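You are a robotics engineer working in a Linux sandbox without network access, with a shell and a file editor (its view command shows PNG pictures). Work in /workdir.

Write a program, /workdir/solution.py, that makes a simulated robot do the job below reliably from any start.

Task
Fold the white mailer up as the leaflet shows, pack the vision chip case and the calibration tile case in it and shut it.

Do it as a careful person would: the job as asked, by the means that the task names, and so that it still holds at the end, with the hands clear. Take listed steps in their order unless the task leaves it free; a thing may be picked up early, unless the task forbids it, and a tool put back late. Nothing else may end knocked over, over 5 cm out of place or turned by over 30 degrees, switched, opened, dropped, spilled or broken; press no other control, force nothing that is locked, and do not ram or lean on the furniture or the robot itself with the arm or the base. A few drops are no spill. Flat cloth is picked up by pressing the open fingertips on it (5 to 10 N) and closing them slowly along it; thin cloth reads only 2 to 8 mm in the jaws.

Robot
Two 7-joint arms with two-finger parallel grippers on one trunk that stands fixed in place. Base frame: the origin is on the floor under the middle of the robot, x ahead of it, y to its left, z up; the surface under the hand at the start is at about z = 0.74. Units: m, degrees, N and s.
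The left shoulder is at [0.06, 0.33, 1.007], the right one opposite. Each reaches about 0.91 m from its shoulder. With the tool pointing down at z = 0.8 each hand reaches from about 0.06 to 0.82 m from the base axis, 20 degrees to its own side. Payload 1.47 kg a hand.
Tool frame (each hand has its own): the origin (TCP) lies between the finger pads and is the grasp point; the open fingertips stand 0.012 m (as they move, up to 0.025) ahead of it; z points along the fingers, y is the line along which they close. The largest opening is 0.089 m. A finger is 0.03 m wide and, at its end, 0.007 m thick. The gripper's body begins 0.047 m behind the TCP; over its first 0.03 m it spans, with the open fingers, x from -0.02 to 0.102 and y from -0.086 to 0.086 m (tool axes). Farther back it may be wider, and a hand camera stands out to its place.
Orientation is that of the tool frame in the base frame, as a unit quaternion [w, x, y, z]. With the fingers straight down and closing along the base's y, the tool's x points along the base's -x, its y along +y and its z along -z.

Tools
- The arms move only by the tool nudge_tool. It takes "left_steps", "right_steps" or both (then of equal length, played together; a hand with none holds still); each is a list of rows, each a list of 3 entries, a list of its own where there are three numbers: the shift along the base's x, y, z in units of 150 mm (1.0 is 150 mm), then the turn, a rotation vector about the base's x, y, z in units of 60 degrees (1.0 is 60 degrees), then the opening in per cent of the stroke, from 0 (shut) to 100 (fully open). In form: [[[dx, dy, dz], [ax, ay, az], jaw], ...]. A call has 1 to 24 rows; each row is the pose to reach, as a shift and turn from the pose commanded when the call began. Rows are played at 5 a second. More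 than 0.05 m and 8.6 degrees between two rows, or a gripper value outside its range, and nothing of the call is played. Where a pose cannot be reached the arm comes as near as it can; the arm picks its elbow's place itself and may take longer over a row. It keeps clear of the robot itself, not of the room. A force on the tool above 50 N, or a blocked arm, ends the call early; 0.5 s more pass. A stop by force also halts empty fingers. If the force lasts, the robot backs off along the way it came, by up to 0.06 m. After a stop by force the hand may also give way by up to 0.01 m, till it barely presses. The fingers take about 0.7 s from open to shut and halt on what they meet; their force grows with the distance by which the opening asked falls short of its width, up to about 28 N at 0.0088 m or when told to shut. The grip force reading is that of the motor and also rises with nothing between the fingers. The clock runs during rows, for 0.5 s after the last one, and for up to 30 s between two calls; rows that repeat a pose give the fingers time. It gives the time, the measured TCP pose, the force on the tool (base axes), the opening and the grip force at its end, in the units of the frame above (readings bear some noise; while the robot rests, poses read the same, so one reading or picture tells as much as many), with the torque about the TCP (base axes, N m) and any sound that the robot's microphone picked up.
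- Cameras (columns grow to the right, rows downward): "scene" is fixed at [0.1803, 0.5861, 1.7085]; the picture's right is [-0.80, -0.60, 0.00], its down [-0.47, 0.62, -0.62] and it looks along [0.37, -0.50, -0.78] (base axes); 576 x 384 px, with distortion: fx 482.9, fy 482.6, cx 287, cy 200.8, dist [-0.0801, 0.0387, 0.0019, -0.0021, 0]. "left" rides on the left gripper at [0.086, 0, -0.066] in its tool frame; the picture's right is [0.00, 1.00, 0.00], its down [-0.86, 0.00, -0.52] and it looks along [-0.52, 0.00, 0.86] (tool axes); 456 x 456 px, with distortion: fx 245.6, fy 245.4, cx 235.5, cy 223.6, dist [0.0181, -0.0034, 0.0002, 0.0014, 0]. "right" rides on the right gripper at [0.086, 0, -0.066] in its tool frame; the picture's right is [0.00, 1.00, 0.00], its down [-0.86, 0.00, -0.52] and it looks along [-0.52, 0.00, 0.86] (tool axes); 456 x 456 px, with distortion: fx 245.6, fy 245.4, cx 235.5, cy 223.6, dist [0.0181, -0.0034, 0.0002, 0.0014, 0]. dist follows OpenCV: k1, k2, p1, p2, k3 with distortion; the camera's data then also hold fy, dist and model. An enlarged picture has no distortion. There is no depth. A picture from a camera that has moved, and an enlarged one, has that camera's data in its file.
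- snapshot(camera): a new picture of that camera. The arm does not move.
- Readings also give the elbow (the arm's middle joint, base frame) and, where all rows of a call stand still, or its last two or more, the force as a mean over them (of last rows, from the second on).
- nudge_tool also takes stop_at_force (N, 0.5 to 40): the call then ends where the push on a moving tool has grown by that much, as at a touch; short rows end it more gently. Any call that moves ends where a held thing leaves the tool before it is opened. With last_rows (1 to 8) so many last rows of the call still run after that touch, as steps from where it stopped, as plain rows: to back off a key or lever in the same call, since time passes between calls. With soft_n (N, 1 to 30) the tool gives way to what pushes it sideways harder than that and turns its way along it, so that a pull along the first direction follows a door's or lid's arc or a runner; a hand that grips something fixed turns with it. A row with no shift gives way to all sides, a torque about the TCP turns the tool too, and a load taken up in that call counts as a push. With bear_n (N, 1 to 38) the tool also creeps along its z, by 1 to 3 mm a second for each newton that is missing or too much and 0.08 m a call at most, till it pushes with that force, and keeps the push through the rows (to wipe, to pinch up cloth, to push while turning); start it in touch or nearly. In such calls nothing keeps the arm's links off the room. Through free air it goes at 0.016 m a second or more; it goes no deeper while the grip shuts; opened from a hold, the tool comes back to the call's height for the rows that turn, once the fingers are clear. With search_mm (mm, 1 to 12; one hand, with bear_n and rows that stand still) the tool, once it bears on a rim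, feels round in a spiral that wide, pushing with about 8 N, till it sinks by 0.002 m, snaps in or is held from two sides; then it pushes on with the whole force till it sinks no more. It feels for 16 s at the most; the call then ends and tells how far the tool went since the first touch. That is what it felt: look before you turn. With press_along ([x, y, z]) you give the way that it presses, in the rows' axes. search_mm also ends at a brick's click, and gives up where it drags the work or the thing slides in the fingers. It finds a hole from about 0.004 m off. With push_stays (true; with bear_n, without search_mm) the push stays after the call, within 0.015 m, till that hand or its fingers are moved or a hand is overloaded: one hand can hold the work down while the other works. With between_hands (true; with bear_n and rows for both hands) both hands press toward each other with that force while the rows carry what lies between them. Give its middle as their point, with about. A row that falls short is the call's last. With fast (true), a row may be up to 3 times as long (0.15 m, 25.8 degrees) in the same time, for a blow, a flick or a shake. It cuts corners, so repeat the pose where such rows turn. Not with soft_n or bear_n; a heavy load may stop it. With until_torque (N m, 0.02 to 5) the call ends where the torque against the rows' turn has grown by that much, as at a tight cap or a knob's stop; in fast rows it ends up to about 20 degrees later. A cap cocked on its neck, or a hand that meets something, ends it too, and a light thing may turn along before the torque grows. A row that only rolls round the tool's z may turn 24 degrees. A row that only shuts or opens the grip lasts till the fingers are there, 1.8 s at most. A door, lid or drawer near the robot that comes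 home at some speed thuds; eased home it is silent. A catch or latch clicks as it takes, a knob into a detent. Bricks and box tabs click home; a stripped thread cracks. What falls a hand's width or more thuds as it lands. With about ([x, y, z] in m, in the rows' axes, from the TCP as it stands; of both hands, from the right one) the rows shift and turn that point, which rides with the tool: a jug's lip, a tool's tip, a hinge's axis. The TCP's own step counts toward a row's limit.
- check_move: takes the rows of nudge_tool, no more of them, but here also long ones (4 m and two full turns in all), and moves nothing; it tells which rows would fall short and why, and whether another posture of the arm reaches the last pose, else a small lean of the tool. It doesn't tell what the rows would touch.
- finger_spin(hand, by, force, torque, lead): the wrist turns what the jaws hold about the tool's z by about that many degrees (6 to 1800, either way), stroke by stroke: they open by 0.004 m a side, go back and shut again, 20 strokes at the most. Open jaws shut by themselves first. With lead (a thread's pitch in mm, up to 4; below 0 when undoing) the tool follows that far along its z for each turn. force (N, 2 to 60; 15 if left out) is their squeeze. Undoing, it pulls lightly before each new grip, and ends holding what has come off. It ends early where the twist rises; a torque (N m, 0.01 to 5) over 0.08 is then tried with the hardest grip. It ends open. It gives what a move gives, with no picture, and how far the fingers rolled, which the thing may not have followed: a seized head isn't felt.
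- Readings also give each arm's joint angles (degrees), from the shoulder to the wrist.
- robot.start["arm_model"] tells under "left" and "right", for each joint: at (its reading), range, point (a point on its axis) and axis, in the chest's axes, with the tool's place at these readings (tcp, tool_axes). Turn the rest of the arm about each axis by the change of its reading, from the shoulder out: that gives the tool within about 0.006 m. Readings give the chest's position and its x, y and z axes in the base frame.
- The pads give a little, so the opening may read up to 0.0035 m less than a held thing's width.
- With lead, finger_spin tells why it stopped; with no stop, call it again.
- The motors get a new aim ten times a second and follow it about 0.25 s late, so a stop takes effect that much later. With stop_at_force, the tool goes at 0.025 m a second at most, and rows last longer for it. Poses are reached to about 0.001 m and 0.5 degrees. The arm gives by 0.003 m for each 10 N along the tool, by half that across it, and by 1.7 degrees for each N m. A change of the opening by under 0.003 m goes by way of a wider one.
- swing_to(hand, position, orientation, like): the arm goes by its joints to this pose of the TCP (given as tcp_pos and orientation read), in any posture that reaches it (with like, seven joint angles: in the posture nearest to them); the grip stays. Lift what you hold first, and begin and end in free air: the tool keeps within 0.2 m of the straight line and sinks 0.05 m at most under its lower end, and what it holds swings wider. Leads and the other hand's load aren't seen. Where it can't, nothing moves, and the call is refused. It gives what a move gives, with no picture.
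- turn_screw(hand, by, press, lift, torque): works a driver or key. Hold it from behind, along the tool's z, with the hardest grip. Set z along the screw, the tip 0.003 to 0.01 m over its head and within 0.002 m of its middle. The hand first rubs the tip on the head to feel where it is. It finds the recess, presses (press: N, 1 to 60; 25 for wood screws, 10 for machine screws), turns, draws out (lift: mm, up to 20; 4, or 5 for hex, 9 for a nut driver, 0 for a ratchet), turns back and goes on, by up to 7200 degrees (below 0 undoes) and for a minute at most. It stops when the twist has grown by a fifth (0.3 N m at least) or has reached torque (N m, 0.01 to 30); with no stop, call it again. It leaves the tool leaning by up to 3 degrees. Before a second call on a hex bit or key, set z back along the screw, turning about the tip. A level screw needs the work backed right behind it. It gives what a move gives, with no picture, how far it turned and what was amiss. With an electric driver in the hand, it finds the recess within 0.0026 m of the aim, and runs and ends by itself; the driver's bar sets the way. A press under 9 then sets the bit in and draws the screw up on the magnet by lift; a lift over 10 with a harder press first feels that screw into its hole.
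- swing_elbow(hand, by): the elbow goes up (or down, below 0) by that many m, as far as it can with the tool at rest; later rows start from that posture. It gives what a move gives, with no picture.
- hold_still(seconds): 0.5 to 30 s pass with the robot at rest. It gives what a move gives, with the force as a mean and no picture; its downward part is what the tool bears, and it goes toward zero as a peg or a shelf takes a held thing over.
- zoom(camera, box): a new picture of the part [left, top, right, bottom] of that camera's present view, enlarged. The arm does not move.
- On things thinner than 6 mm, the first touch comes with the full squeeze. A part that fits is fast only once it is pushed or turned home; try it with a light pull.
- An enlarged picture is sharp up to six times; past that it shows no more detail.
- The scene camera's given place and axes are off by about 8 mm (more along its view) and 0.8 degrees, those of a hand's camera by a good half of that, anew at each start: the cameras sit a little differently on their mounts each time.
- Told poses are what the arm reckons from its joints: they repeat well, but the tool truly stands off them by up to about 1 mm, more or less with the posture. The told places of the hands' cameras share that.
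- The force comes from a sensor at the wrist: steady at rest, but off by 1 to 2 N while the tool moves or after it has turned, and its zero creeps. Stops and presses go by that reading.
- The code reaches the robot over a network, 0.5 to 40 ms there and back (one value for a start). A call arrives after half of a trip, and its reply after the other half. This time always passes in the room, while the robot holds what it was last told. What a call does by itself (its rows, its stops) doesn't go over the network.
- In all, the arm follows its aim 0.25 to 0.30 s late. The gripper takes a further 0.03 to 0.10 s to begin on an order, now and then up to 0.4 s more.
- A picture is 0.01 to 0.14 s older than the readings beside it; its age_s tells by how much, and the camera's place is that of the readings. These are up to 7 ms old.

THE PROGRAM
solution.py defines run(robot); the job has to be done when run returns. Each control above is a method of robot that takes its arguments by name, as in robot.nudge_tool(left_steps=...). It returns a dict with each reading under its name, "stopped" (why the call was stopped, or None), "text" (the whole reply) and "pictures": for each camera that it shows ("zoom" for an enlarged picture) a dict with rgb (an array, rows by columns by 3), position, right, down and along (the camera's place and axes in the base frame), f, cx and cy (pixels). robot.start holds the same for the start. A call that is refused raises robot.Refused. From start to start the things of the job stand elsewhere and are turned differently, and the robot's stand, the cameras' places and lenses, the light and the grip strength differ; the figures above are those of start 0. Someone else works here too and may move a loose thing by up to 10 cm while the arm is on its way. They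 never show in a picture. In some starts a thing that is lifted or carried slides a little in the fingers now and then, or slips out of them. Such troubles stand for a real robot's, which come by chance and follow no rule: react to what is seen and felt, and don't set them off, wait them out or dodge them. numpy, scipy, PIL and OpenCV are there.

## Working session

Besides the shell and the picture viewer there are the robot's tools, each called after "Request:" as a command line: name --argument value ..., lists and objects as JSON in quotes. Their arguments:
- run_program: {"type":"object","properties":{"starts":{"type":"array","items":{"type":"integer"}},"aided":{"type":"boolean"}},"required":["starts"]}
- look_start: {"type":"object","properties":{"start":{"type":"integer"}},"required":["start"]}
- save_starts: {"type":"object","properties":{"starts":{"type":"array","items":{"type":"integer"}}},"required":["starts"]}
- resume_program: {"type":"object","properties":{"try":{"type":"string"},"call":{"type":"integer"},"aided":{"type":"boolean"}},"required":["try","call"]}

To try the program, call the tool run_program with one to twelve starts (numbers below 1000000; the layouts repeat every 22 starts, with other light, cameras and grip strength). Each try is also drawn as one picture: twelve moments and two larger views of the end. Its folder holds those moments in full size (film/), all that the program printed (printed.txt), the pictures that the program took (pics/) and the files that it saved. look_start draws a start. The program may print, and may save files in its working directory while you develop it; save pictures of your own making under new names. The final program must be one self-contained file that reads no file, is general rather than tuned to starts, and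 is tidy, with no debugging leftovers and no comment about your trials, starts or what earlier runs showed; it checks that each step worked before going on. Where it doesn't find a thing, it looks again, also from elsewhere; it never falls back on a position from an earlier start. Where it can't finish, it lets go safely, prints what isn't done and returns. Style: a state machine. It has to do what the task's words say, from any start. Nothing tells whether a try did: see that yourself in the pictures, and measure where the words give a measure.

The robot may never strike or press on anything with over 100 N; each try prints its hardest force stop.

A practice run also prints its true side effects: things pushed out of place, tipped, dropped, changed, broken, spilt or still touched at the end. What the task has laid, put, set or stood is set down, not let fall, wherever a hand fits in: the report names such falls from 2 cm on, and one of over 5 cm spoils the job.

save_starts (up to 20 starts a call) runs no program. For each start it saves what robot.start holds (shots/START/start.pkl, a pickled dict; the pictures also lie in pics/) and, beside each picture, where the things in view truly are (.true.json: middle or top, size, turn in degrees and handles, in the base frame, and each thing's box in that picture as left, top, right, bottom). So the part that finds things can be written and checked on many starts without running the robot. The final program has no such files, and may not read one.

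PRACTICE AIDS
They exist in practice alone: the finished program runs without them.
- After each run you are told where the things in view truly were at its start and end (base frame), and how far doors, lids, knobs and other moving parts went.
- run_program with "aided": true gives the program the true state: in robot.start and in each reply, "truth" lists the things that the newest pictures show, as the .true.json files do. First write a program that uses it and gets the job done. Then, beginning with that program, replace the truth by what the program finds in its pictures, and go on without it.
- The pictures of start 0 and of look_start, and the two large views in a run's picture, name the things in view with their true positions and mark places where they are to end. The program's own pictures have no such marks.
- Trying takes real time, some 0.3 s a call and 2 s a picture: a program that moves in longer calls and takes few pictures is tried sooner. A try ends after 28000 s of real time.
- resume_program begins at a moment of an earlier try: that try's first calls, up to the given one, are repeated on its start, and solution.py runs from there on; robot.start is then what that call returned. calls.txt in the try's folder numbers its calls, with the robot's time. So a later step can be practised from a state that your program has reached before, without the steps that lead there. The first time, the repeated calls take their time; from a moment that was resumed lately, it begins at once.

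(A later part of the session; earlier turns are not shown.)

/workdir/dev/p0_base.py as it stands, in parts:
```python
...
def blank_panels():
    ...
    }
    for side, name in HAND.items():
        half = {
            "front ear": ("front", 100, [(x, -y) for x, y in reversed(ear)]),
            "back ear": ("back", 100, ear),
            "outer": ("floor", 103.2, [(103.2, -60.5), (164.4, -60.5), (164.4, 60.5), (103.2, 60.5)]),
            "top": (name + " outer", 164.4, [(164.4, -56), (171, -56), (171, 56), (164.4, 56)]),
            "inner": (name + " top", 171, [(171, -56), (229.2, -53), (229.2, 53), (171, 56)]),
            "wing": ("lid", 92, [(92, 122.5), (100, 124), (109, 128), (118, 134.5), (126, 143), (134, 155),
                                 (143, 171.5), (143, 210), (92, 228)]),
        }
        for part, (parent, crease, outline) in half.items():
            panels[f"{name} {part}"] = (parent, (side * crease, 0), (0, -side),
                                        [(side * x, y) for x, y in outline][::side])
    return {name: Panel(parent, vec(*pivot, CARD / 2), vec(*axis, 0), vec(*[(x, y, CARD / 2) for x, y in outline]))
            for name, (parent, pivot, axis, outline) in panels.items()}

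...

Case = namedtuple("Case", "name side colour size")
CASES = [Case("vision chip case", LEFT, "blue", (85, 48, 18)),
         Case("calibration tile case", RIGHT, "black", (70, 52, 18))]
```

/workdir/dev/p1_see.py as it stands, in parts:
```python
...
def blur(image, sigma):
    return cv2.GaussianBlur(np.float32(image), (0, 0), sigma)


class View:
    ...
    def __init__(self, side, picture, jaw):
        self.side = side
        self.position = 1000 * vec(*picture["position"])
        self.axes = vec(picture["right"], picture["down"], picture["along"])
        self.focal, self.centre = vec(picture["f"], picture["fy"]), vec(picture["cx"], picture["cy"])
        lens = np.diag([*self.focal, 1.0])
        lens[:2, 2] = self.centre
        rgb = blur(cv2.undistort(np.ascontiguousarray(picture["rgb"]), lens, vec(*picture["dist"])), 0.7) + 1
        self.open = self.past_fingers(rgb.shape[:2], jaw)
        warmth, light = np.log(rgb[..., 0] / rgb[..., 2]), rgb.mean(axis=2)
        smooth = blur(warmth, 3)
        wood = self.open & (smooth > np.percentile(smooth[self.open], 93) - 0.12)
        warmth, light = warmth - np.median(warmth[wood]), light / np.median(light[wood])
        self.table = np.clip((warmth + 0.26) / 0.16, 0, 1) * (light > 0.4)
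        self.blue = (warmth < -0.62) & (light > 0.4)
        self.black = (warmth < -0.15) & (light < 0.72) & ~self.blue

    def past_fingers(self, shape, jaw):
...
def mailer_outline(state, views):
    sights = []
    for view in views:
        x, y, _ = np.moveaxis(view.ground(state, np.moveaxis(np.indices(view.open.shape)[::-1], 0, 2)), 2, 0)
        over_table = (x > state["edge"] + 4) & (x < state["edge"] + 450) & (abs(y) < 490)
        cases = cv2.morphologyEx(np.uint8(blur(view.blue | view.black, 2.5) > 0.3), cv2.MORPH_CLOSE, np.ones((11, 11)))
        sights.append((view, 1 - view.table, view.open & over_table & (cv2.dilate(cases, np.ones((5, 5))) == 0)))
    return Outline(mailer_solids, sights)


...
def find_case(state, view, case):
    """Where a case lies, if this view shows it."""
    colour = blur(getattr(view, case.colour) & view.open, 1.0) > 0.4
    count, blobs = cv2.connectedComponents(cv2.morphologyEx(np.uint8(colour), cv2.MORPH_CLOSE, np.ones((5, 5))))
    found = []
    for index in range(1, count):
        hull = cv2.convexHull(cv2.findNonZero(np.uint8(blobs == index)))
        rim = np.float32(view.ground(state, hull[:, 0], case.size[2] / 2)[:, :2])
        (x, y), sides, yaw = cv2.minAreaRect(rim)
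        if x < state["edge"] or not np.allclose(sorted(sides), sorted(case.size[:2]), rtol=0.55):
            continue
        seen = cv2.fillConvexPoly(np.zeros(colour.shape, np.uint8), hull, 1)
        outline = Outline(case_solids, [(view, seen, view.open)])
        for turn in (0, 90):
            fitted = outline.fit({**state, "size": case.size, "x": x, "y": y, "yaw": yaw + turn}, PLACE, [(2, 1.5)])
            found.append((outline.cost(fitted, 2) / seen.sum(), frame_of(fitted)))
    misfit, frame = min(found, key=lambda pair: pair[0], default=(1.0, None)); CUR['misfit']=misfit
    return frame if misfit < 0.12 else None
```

View /workdir/view/a.png

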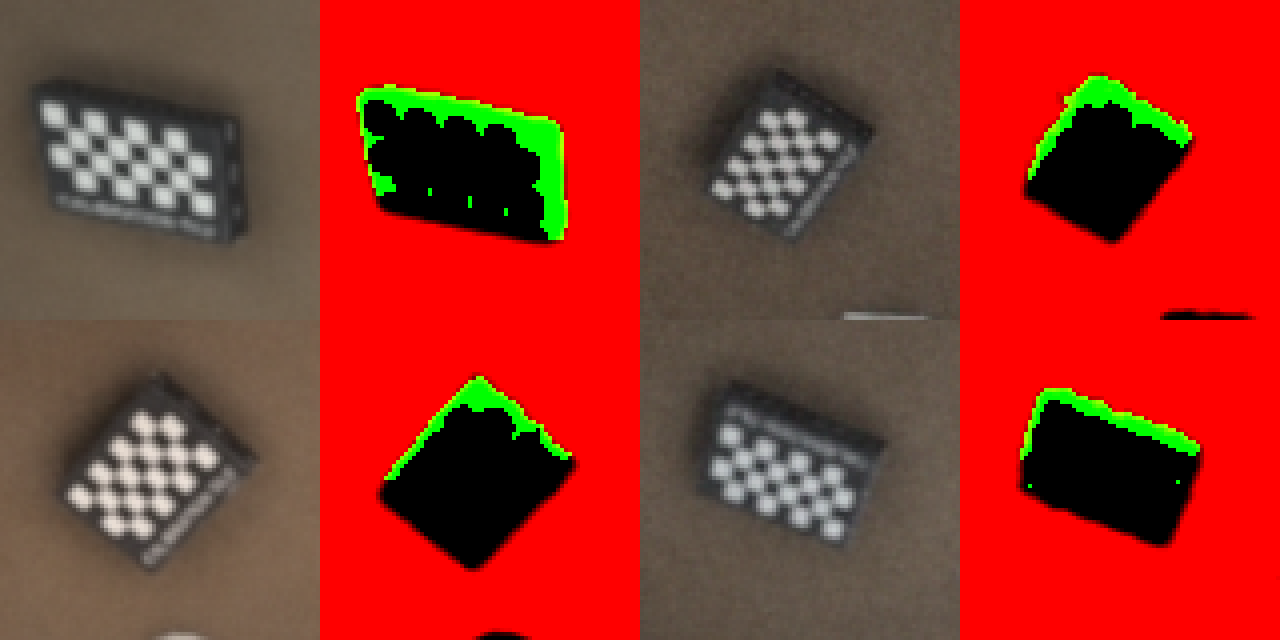

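```bash
cd /workdir && python3 - <<'E'
s=open('dev/p1_see.py').read()
s=s.replace('''        self.black = (warmth < -0.15) & (light < 0.72) & ~self.blue
''','''        body = cv2.morphologyEx(light, cv2.MORPH_OPEN, cv2.getStructuringElement(cv2.MORPH_ELLIPSE, (23, 23)))
        self.black = (warmth < -0.17) & (body < 1.05) & ~self.blue
        self.marks = light - body > 0.45
''')
s=s.replace('''        cases = cv2.morphologyEx(np.uint8(blur(view.blue | view.black, 2.5) > 0.3), cv2.MORPH_CLOSE, np.ones((11, 11)))
        sights.append((view, 1 - view.table, view.open & over_table & (cv2.dilate(cases, np.ones((5, 5))) == 0)))
''','''        sights.append((view, 1 - view.table, view.open & over_table & (blur(view.blue, 3) < 0.1)))
''')
s=s.replace('''    colour = blur(getattr(view, case.colour) & view.open, 1.0) > 0.4
    count, blobs = cv2.connectedComponents(cv2.morphologyEx(np.uint8(colour), cv2.MORPH_CLOSE, np.ones((5, 5))))
''','''    colour = blur(getattr(view, case.colour) & view.open, 1.5) > 0.5
    count, blobs = cv2.connectedComponents(np.uint8(colour))
''')
s=s.replace('''        if x < state["edge"] or not np.allclose(sorted(sides), sorted(case.size[:2]), rtol=0.55):
            continue
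        seen = cv2.fillConvexPoly(np.zeros(colour.shape, np.uint8), hull, 1)
''','''        seen = cv2.fillConvexPoly(np.zeros(colour.shape, np.uint8), hull, 1)
        if x < state["edge"] or not np.allclose(sorted(sides), sorted(case.size[:2]), rtol=0.55) \\
                or view.marks[seen > 0].mean() < case.marks:
            continue
        CUR['marks']=view.marks[seen > 0].mean()
''')
open('dev/p1_see.py','w').write(s)
s=open('dev/p0_base.py').read()
s=s.replace('"name side colour size"','"name side size colour marks"').replace('"blue", (85, 48, 18))','(85, 48, 18), "blue", 0.0)').replace('"black", (70, 52, 18))','(70, 52, 18), "black", 0.12)')
s=s.replace('''            "wing": ("lid", 92,''','''            "front tab": (name + " inner", 229.2, [(229.2, -42), (233, -40), (233, -22), (229.2, -20)]),
            "back tab": (name + " inner", 229.2, [(229.2, 20), (233, 22), (233, 40), (229.2, 42)]),
            "wing": ("lid", 92,''')
open('dev/p0_base.py','w').write(s)
E
grep -n "PANELS" dev/sim.py | cut -c1-160; sed -i "s/{CUR\['misfit'\]:.2f}\"/{CUR['misfit']:.2f}\"+(' m%.2f'%CUR['marks'] if f else '')/" /tmp/v1.py; python3 /tmp/v1.py; sed -n 76,200p dev/sim.py | cut -c1-260
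```

```text
62:        p=PANELS[n]; mesh(n,[v+[0,0,d] for v in p.outline for d in (-1.45,1.45)])
71:        return f'<body name="{n}">{j}{site}<geom name="{n}" {shape} density="150" rgba="{col} 1"/>'+''.join(panel(k) for k,v in PANELS.items() if v.parent==n
start18 edge 464.0 465.0 [467.0, 465.0] [0.6 -1.3 0.6] [-0.2 1.7 -0.3] misfit 0.036 0.003 [([-1 , -5.3, -2.1, -0.8, -3.6, 1.9]), ([1.3, 0.3, -0.8, 1.1, -3.3, -4.7])] t 1.7 1.9
 single [([-0.2, 2.9, -0.3]), ([-0.2, 0 , -0.1]), ([0.1, 1.4, -0.3]), ([-1.1, 2.3, -0.1]), ([0.5, 1.4, -0.3]), ([-0.6, 1.5, -0.3])]
 blue a-1:0.03 m0.14[0.4 3 0.2] a1:1.00 b-1:0.14 b1:1.00 c-1:1.00 c1:1.00
 black a-1:1.00 a1:0.07 m0.39[-1.1 1.1 0.8] b-1:0.07 m0.20[-0.6 -2.4 -3.6] b1:0.16 c-1:0.39 c1:1.00
start15 edge 315.0 317.0 [316.85, 318.85] [1.6 0.3 0.3] [0.4 -1.7 -0] misfit 0.028 0.003 [([-0.8, 1.9, 3.7, 0.4, -2.5, 2.3]), ([0.2, -4.6, 1.2, 2.4, -3.9, 1.7])] t 1.0 1.4
 single [([-0.2, -1.5, -0.1]), ([0.9, -2.8, 0]), ([-0.5, -0.8, -0.2]), ([0.7, -2.8, 0]), ([0.2, -0.7, -0]), ([0.7, -2.3, -0.2])]
 blue a-1:0.03 m0.15[-0.8 -0 2.5] a1:1.00 b-1:0.02 m0.16[-0.6 -1 0.4] b1:0.25 c-1:1.00 c1:0.03 m0.03[1 -1.3 0.6]
 black a-1:0.73 a1:0.05 m0.39[2.1 -2.3 0.4] b-1:0.07 m0.34[-3.7 -2.1 -10.8] b1:0.02 m0.45[0.3 -2.2 1.1] c-1:0.03 m0.62[1.1 -1 -4.6] c1:2.11
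_start3 edge 368.0 367.0 [366.0, 367.0] [0.5 -2 -0.2] [-0 0.3 -0.2] misfit 0.019 0.002 [([-0.1, -0.9, -6.4, 2.6, 0.4, 0.9]), ([-1.5, -0.1, 3.8, 1.2, -1.8, -1.1])] t 1.1 1.9
 single [([-0.9, 0.9, -0.5]), ([-0.1, -0.6, -0.3]), ([0.1, 0.9, -0.5]), ([-0.4, 0.1, -0.2]), ([0.3, 0.6, -0.2]), ([-0.1, -0.1, -0.2])]
 blue a-1:0.01 m0.14[-0.1 0.3 -0.2] a1:1.00 b-1:1.00 b1:1.00 c-1:0.17 c1:1.00
 black a-1:1.00 a1:0.05 m0.46[0.7 -0.3 -0.2] b-1:1.00 b1:2.99 c-1:0.03 m0.16[1 0.1 -2.6] c1:0.28
_start5 edge 317.0 319.0 [318.85, 319.0] [1.8 -1.8 -0.2] [1 -2.3 -0.2] misfit 0.040 0.002 [([0.9, 3.1, 6.4, 1.2, -0.2, 1.1]), ([1.2, -0.7, 3.1, 4.3, -1.5, 2.7])] t 1.4 1.6
 single [([1.6, -2 , -0.3]), ([0.9, -3 , -0.2]), ([0.2, -2.6, -0.3]), ([1.6, -2.4, -0.1]), ([0.5, -2.2, -0.1]), ([1.3, -1.9, -0.2])]
 blue a-1:0.01 m0.16[2.2 -2.6 0.1] a1:1.00 b-1:1.00 b1:1.00 c-1:0.21 c1:1.00
 black a-1:1.67 a1:0.07 m0.45[1.5 -1 1.4] b-1:0.03 m0.40[-2.7 -6.5 0] b1:0.04 m0.41[130.3 69.9 -71.8] c-1:0.47 c1:1.80
    <asset>{''.join(A)}</asset><worldbody><geom name="table" type="box" size=".365 .6 .015" pos="{edge+.365} {yc} .725" rgba=".45 .33 .25 1"/>
    <geom name="backdrop" type="box" size=".005 .3 1" pos="{edge-.085} {yc-.92} 1" group="3"/><geom name="leaflet" type="box" size=".07 .21 .13" pos="{edge+.54} {yc-.05} .871" group="3"/>{''.join(W)}</worldbody><equality>{''.join(EQ)}</equality><actuator>{''.j
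class Refused(Exception): pass
class Sim:
    Refused=Refused
    def __init__(s,x=520,y=0,yaw=-90,edge=440,yc=0,sets=None,latch=(),cases=None):
        cases=cases or {'vision chip case':((85,48,18),(650,400,53)),'calibration tile case':((70,52,18),(650,-380,135))}; s.cases=cases
        s.m=m=mujoco.MjModel.from_xml_string(build(edge/1000,yc/1000,cases)); s.d=d=mujoco.MjData(m); s.edge=edge
        d.joint('floor').qpos[:]=[x/1000,y/1000,.74,*wq(rz(yaw))]
        s.names=list(TN); s.ji=np.array([m.joint(n).id for n in s.names]); s.qi=m.jnt_qposadr[s.ji]; s.w=m.jnt_stiffness[s.ji].copy()
        s.peak=np.zeros(16); s.set=np.zeros(16)
        for n,v in (sets or {}).items():
            for i,k in enumerate(s.names):
                if k==n or k.split(' ',1)[-1]==n:
                    v=v if isinstance(v,tuple) else (v,v); s.set[i]=v[1]; s.peak[i]=v[1]/.63+8; d.qpos[s.qi[i]]=np.radians(v[0])
        for h in latch: d.eq_active[m.equality(h+' latch').id]=1
        s.q={};s.cmd={};s.jaw={};s.g={};s.hits={};s.frames=[];s.msg=[];s.every=None;s.next=0;s.view=(35,30,.55);s.span={h:[] for h in ARM}
        for h,a in ARM.items():
            s.q[h]=a['q0'].copy(); s.cmd[h]=(a['T'].copy(),a['R'].copy()); s.jaw[h]=s.g[h]=.04445
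            for f in (1,-1): d.joint(f'{h}y{f}').qpos=.04445; d.joint(f'{h}z{f}').qpos=-.0123
        s.ai={h:m.actuator(h+'0').id for h in ARM}; s.gn=[m.geom(i).name for i in range(m.ngeom)]
        s.own=np.array([{2:0,4:1}.get(c,-1) for c in m.geom_contype])
        mujoco.mj_forward(m,d); s.play(s.q,.2); s.start=s.reply(); s.start['arm_model']=ARM
    def angles(s): return dict(zip(s.names,np.degrees(s.d.qpos[s.qi])))
    def crease(s,dt):
        m,d=s.m,s.d; th=np.degrees(d.qpos[s.qi]); s.peak=np.maximum(s.peak,th)
        fast=.5*np.maximum(0,s.peak-11); s.set=np.maximum(s.set,fast); s.set+=np.maximum(0,.63*(th-8)*(th>12)-s.set)*dt/3.5
        m.jnt_stiffness[s.ji]=s.w*np.interp(s.peak,[13,30,60],[.225,.225,.19])/np.radians(np.maximum(12,s.peak-fast)); m.qpos_spring[s.qi]=np.radians(s.set)
        for h in ARM:
            e=m.equality(h+' latch').id
            if not d.eq_active[e] and np.linalg.norm(d.site(h+' inner').xpos-d.site(h+' slot').xpos)<.002: d.eq_active[e]=1; s.msg.append('heard: a click')
    def forces(s):
        m,d=s.m,s.d;F=np.zeros((2,3));f=np.zeros(6)
        if d.ncon:
          G=d.contact.geom
          for i in np.nonzero((s.own[G]>=0).any(1))[0]:
            mujoco.mj_contactForce(m,d,i,f); w=d.contact.frame[i].reshape(3,3).T@f[:3]; a,b=G[i]
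            if s.own[a]>=0: F[s.own[a]]-=w
            if s.own[b]>=0: F[s.own[b]]+=w
            if s.own[a]<0: a,b=b,a
            if not any(k in s.gn[a] for k in(' pad',' fin')) or s.own[b]>=0:
                k=(s.gn[a],s.gn[b]); o=s.hits.get(k,(round(d.time,1),0)); s.hits[k]=(o[0],max(o[1],round(float(f[0]),1)))
        s.F=.7*getattr(s,'F',F)+.3*F; return dict(zip(('left','right'),s.F))
    def play(s,q,T,stop=None):
        n=max(1,int(round(T/.02))); q0=dict(s.q)
        for i in range(1,n+1):
            for h in ARM:
                s.q[h]=q0[h]+(q.get(h,q0[h])-q0[h])*i/n; s.g[h]+=np.clip(s.jaw[h]-s.g[h],-.0013,.0013)
                s.d.ctrl[s.ai[h]:s.ai[h]+8]=[*s.q[h],s.g[h]]
            s.crease(.02); mujoco.mj_step(s.m,s.d,10); F=s.forces()
            if s.every and s.d.time>=s.next: s.next=s.d.time+s.every; s.shot()
            if stop and stop(F): return True
    def reply(s,stopped=None):
        d=s.d;r={'stopped':stopped,'clock':round(d.time,1),'text':'\n'.join(s.msg+[stopped or ''])+'\n','pictures':{}};s.msg=[];F=s.forces()
        for h in ARM:
            t=d.site(h+'tcp'); r.update({h+'_tcp_pos':t.xpos.round(4).tolist(),h+'_orientation':wq(t.xmat.reshape(3,3)),h+'_wrist_force':F[h].round(1).tolist(),h+'_grip_width':round(float(d.joint(h+'y1').qpos[0]+d.joint(h+'y-1').qpos[0]),4),h+'_joint angles':n
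            s.span[h].append(np.degrees(s.q[h]))
        def th(n,b):
            R=d.body(b).xmat.reshape(3,3); return dict(name=n,centre=d.body(b).xpos.round(4).tolist(),yaw=round(float(np.degrees(np.arctan2(R[1,0],R[0,0]))),1),tilt=round(float(np.degrees(np.arccos(min(1,R[2,2]))))))
        r['truth']=[th('white mailer','floor')]+[th(n,n) for n in s.cases]+[dict(name='white mailer '+TN[n],now=round(float(v),1)) for n,v in s.angles().items()]
        return r
    def hold_still(s,seconds): s.play({},seconds); return s.reply()
    def swing_to(s,hand,position,orientation,like=None):
        w,x,y,z=orientation;R=Rotation.from_quat([x,y,z,w]).as_matrix();p=np.array(position)
        q,e=ik(hand,np.radians(like) if like is not None else s.q[hand],p,R,100)
        if e>1e-3: raise Refused('no way')
        s.play({hand:q},max(.5,abs(q-s.q[hand]).max()/1.0)); s.play({},.5); s.cmd[hand]=(p,R); return s.reply()
    def nudge_tool(s,left_steps=None,right_steps=None,stop_at_force=None):
        rows={h:r for h,r in (('left',left_steps),('right',right_steps)) if r}; c0=dict(s.cmd); F0=s.forces(); st=None
        for i in range(len(next(iter(rows.values())))):
            q={};T=.2
            for h,r in rows.items():
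                p=c0[h][0]+np.array(r[i][0])*.15;R=Rotation.from_rotvec(np.array(r[i][1])*60,degrees=True).as_matrix()@c0[h][1]
                q[h],e=ik(h,s.q[h],p,R); dist=np.linalg.norm(p-s.cmd[h][0])
                if e>2e-3 and not any('reach' in x for x in s.msg): s.msg.append(f'{h} hand out of reach {e:.3f} {np.degrees(q[h]).round()}')
                j=r[i][2]*.0004445 if r[i][2]>0 else -.004
                if dist<1e-6 and np.allclose(R,s.cmd[h][1]): T=max(T,abs(j-s.jaw[h])/.065)
                T=max(T,abs(q[h]-s.q[h]).max()/1.0,dist/.025 if stop_at_force else 0); s.cmd[h]=(p,R); s.jaw[h]=j
            if s.play(q,T,lambda F:any(np.linalg.norm(F[h]-F0[h])>(stop_at_force or 999) or np.linalg.norm(F[h])>50 for h in rows)):
                st="as much as was asked" if stop_at_force else 'force over 50 N'
                for h in rows: s.cmd[h]=fk(h,s.q[h])[:2]
                break
        s.play({},.5); return s.reply(st)
    def polys(s):
        m,d=s.m,s.d
        if not hasattr(s,'_p'):
            s._p={}
                if m.geom_group[g]==3 or s.gn[g][-4:] in('arm1','arm3'): continue
                z=m.geom_size[g];t=m.geom_type[g];ring=[(np.cos(a),np.sin(a)) for a in np.arange(10)*np.pi/5]
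                if t==7: i=m.geom_dataid[g]; v=m.mesh_vert[m.mesh_vertadr[i]:][:m.mesh_vertnum[i]].astype(float)
                elif t==6: v=np.array([(a,b,c) for a in(1,-1) for b in(1,-1) for c in (1,-1)])*z
                else: v=np.array([(a*z[0],b*z[0],c*z[1]) for a,b in ring for c in(1,-1)]+([(a*z[0]*.6,b*z[0]*.6,c*(z[1]+z[0]*.85)) for a,b in ring for c in(1,-1)] if t==3 else []))
                H=ConvexHull(v);f={}
                for sx,e in zip(H.simplices,H.equations): f.setdefault(tuple(e[:3].round(2)+0.),[e[:3],set()])[1].update(sx)
                s._p[g]=[(n,v[list(i)]) for n,i in f.values()]
        for g,fs in s._p.items():
            for n,v in fs: yield R@n,v@R.T+d.geom_xpos[g],m.geom_rgba[g,:3]
    def shot(s,view=None,W=400,H=330):
        az,el,dist=view or s.view; c=s.d.body('floor').xpos+[0,0,.08]; a=-rz(az-90)@vec(cos(el),0,sin(el)); o=c-a*2; r=np.cross(a,[0,0,1]);r/=np.linalg.norm(r);C=np.array([r,np.cross(a,r),a]);f=W*2/dist
        im=np.full((H,W,3),40,np.uint8);Z=np.full((H,W),9.);X,Y=np.meshgrid((np.arange(W)-W/2)/f,(np.arange(H)-H/2)/f)
        for n,v,col in s.polys():
            v=(v-o)@C.T;nc=C@n;k=nc@v[0]
            if k>=-1e-3: continue
            uv=cv2.convexHull(np.round((v[:,:2]/v[:,2:]*f+[W/2,H/2])*16).astype(np.int32)); lo=np.maximum(uv.min((0,1))//16,0);hi=np.minimum(uv.max((0,1))//16+2,[W,H])
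            if (hi<=lo).any(): continue
            sl=np.s_[lo[1]:hi[1],lo[0]:hi[0]];M=np.zeros((hi[1]-lo[1],hi[0]-lo[0]),np.uint8);uv=(uv-lo*16).astype(np.int32);cv2.fillConvexPoly(M,uv,1,shift=4);cv2.polylines(M,[uv],True,2,shift=4)
            z=np.clip(k/(nc[0]*X[sl]+nc[1]*Y[sl]+nc[2]-1e-9),v[:,2].min(),v[:,2].max());ok=(M>0)&(z<Z[sl]);Z[sl][ok]=z[ok];cc=255*col*(.7+.3*n@[-.4,-.3,.85]);im[sl][ok]=cc;im[sl][ok&(M==2)]=cc*.6
        cv2.putText(im,f'{s.d.time:.1f}',(3,12),0,.4,(255,255,0)); s.frames.append(im)
    def film(s,n=12,cols=4):
        F=[s.frames[int(i)] for i in np.linspace(0,len(s.frames)-1,min(n,len(s.frames)))]; F+=[F[0]*0]*(-len(F)%cols)
        cv2.imwrite('/workdir/view/a.png',np.vstack([np.hstack(F[i:i+cols]) for i in range(0,len(F),cols)])[...,::-1])
```

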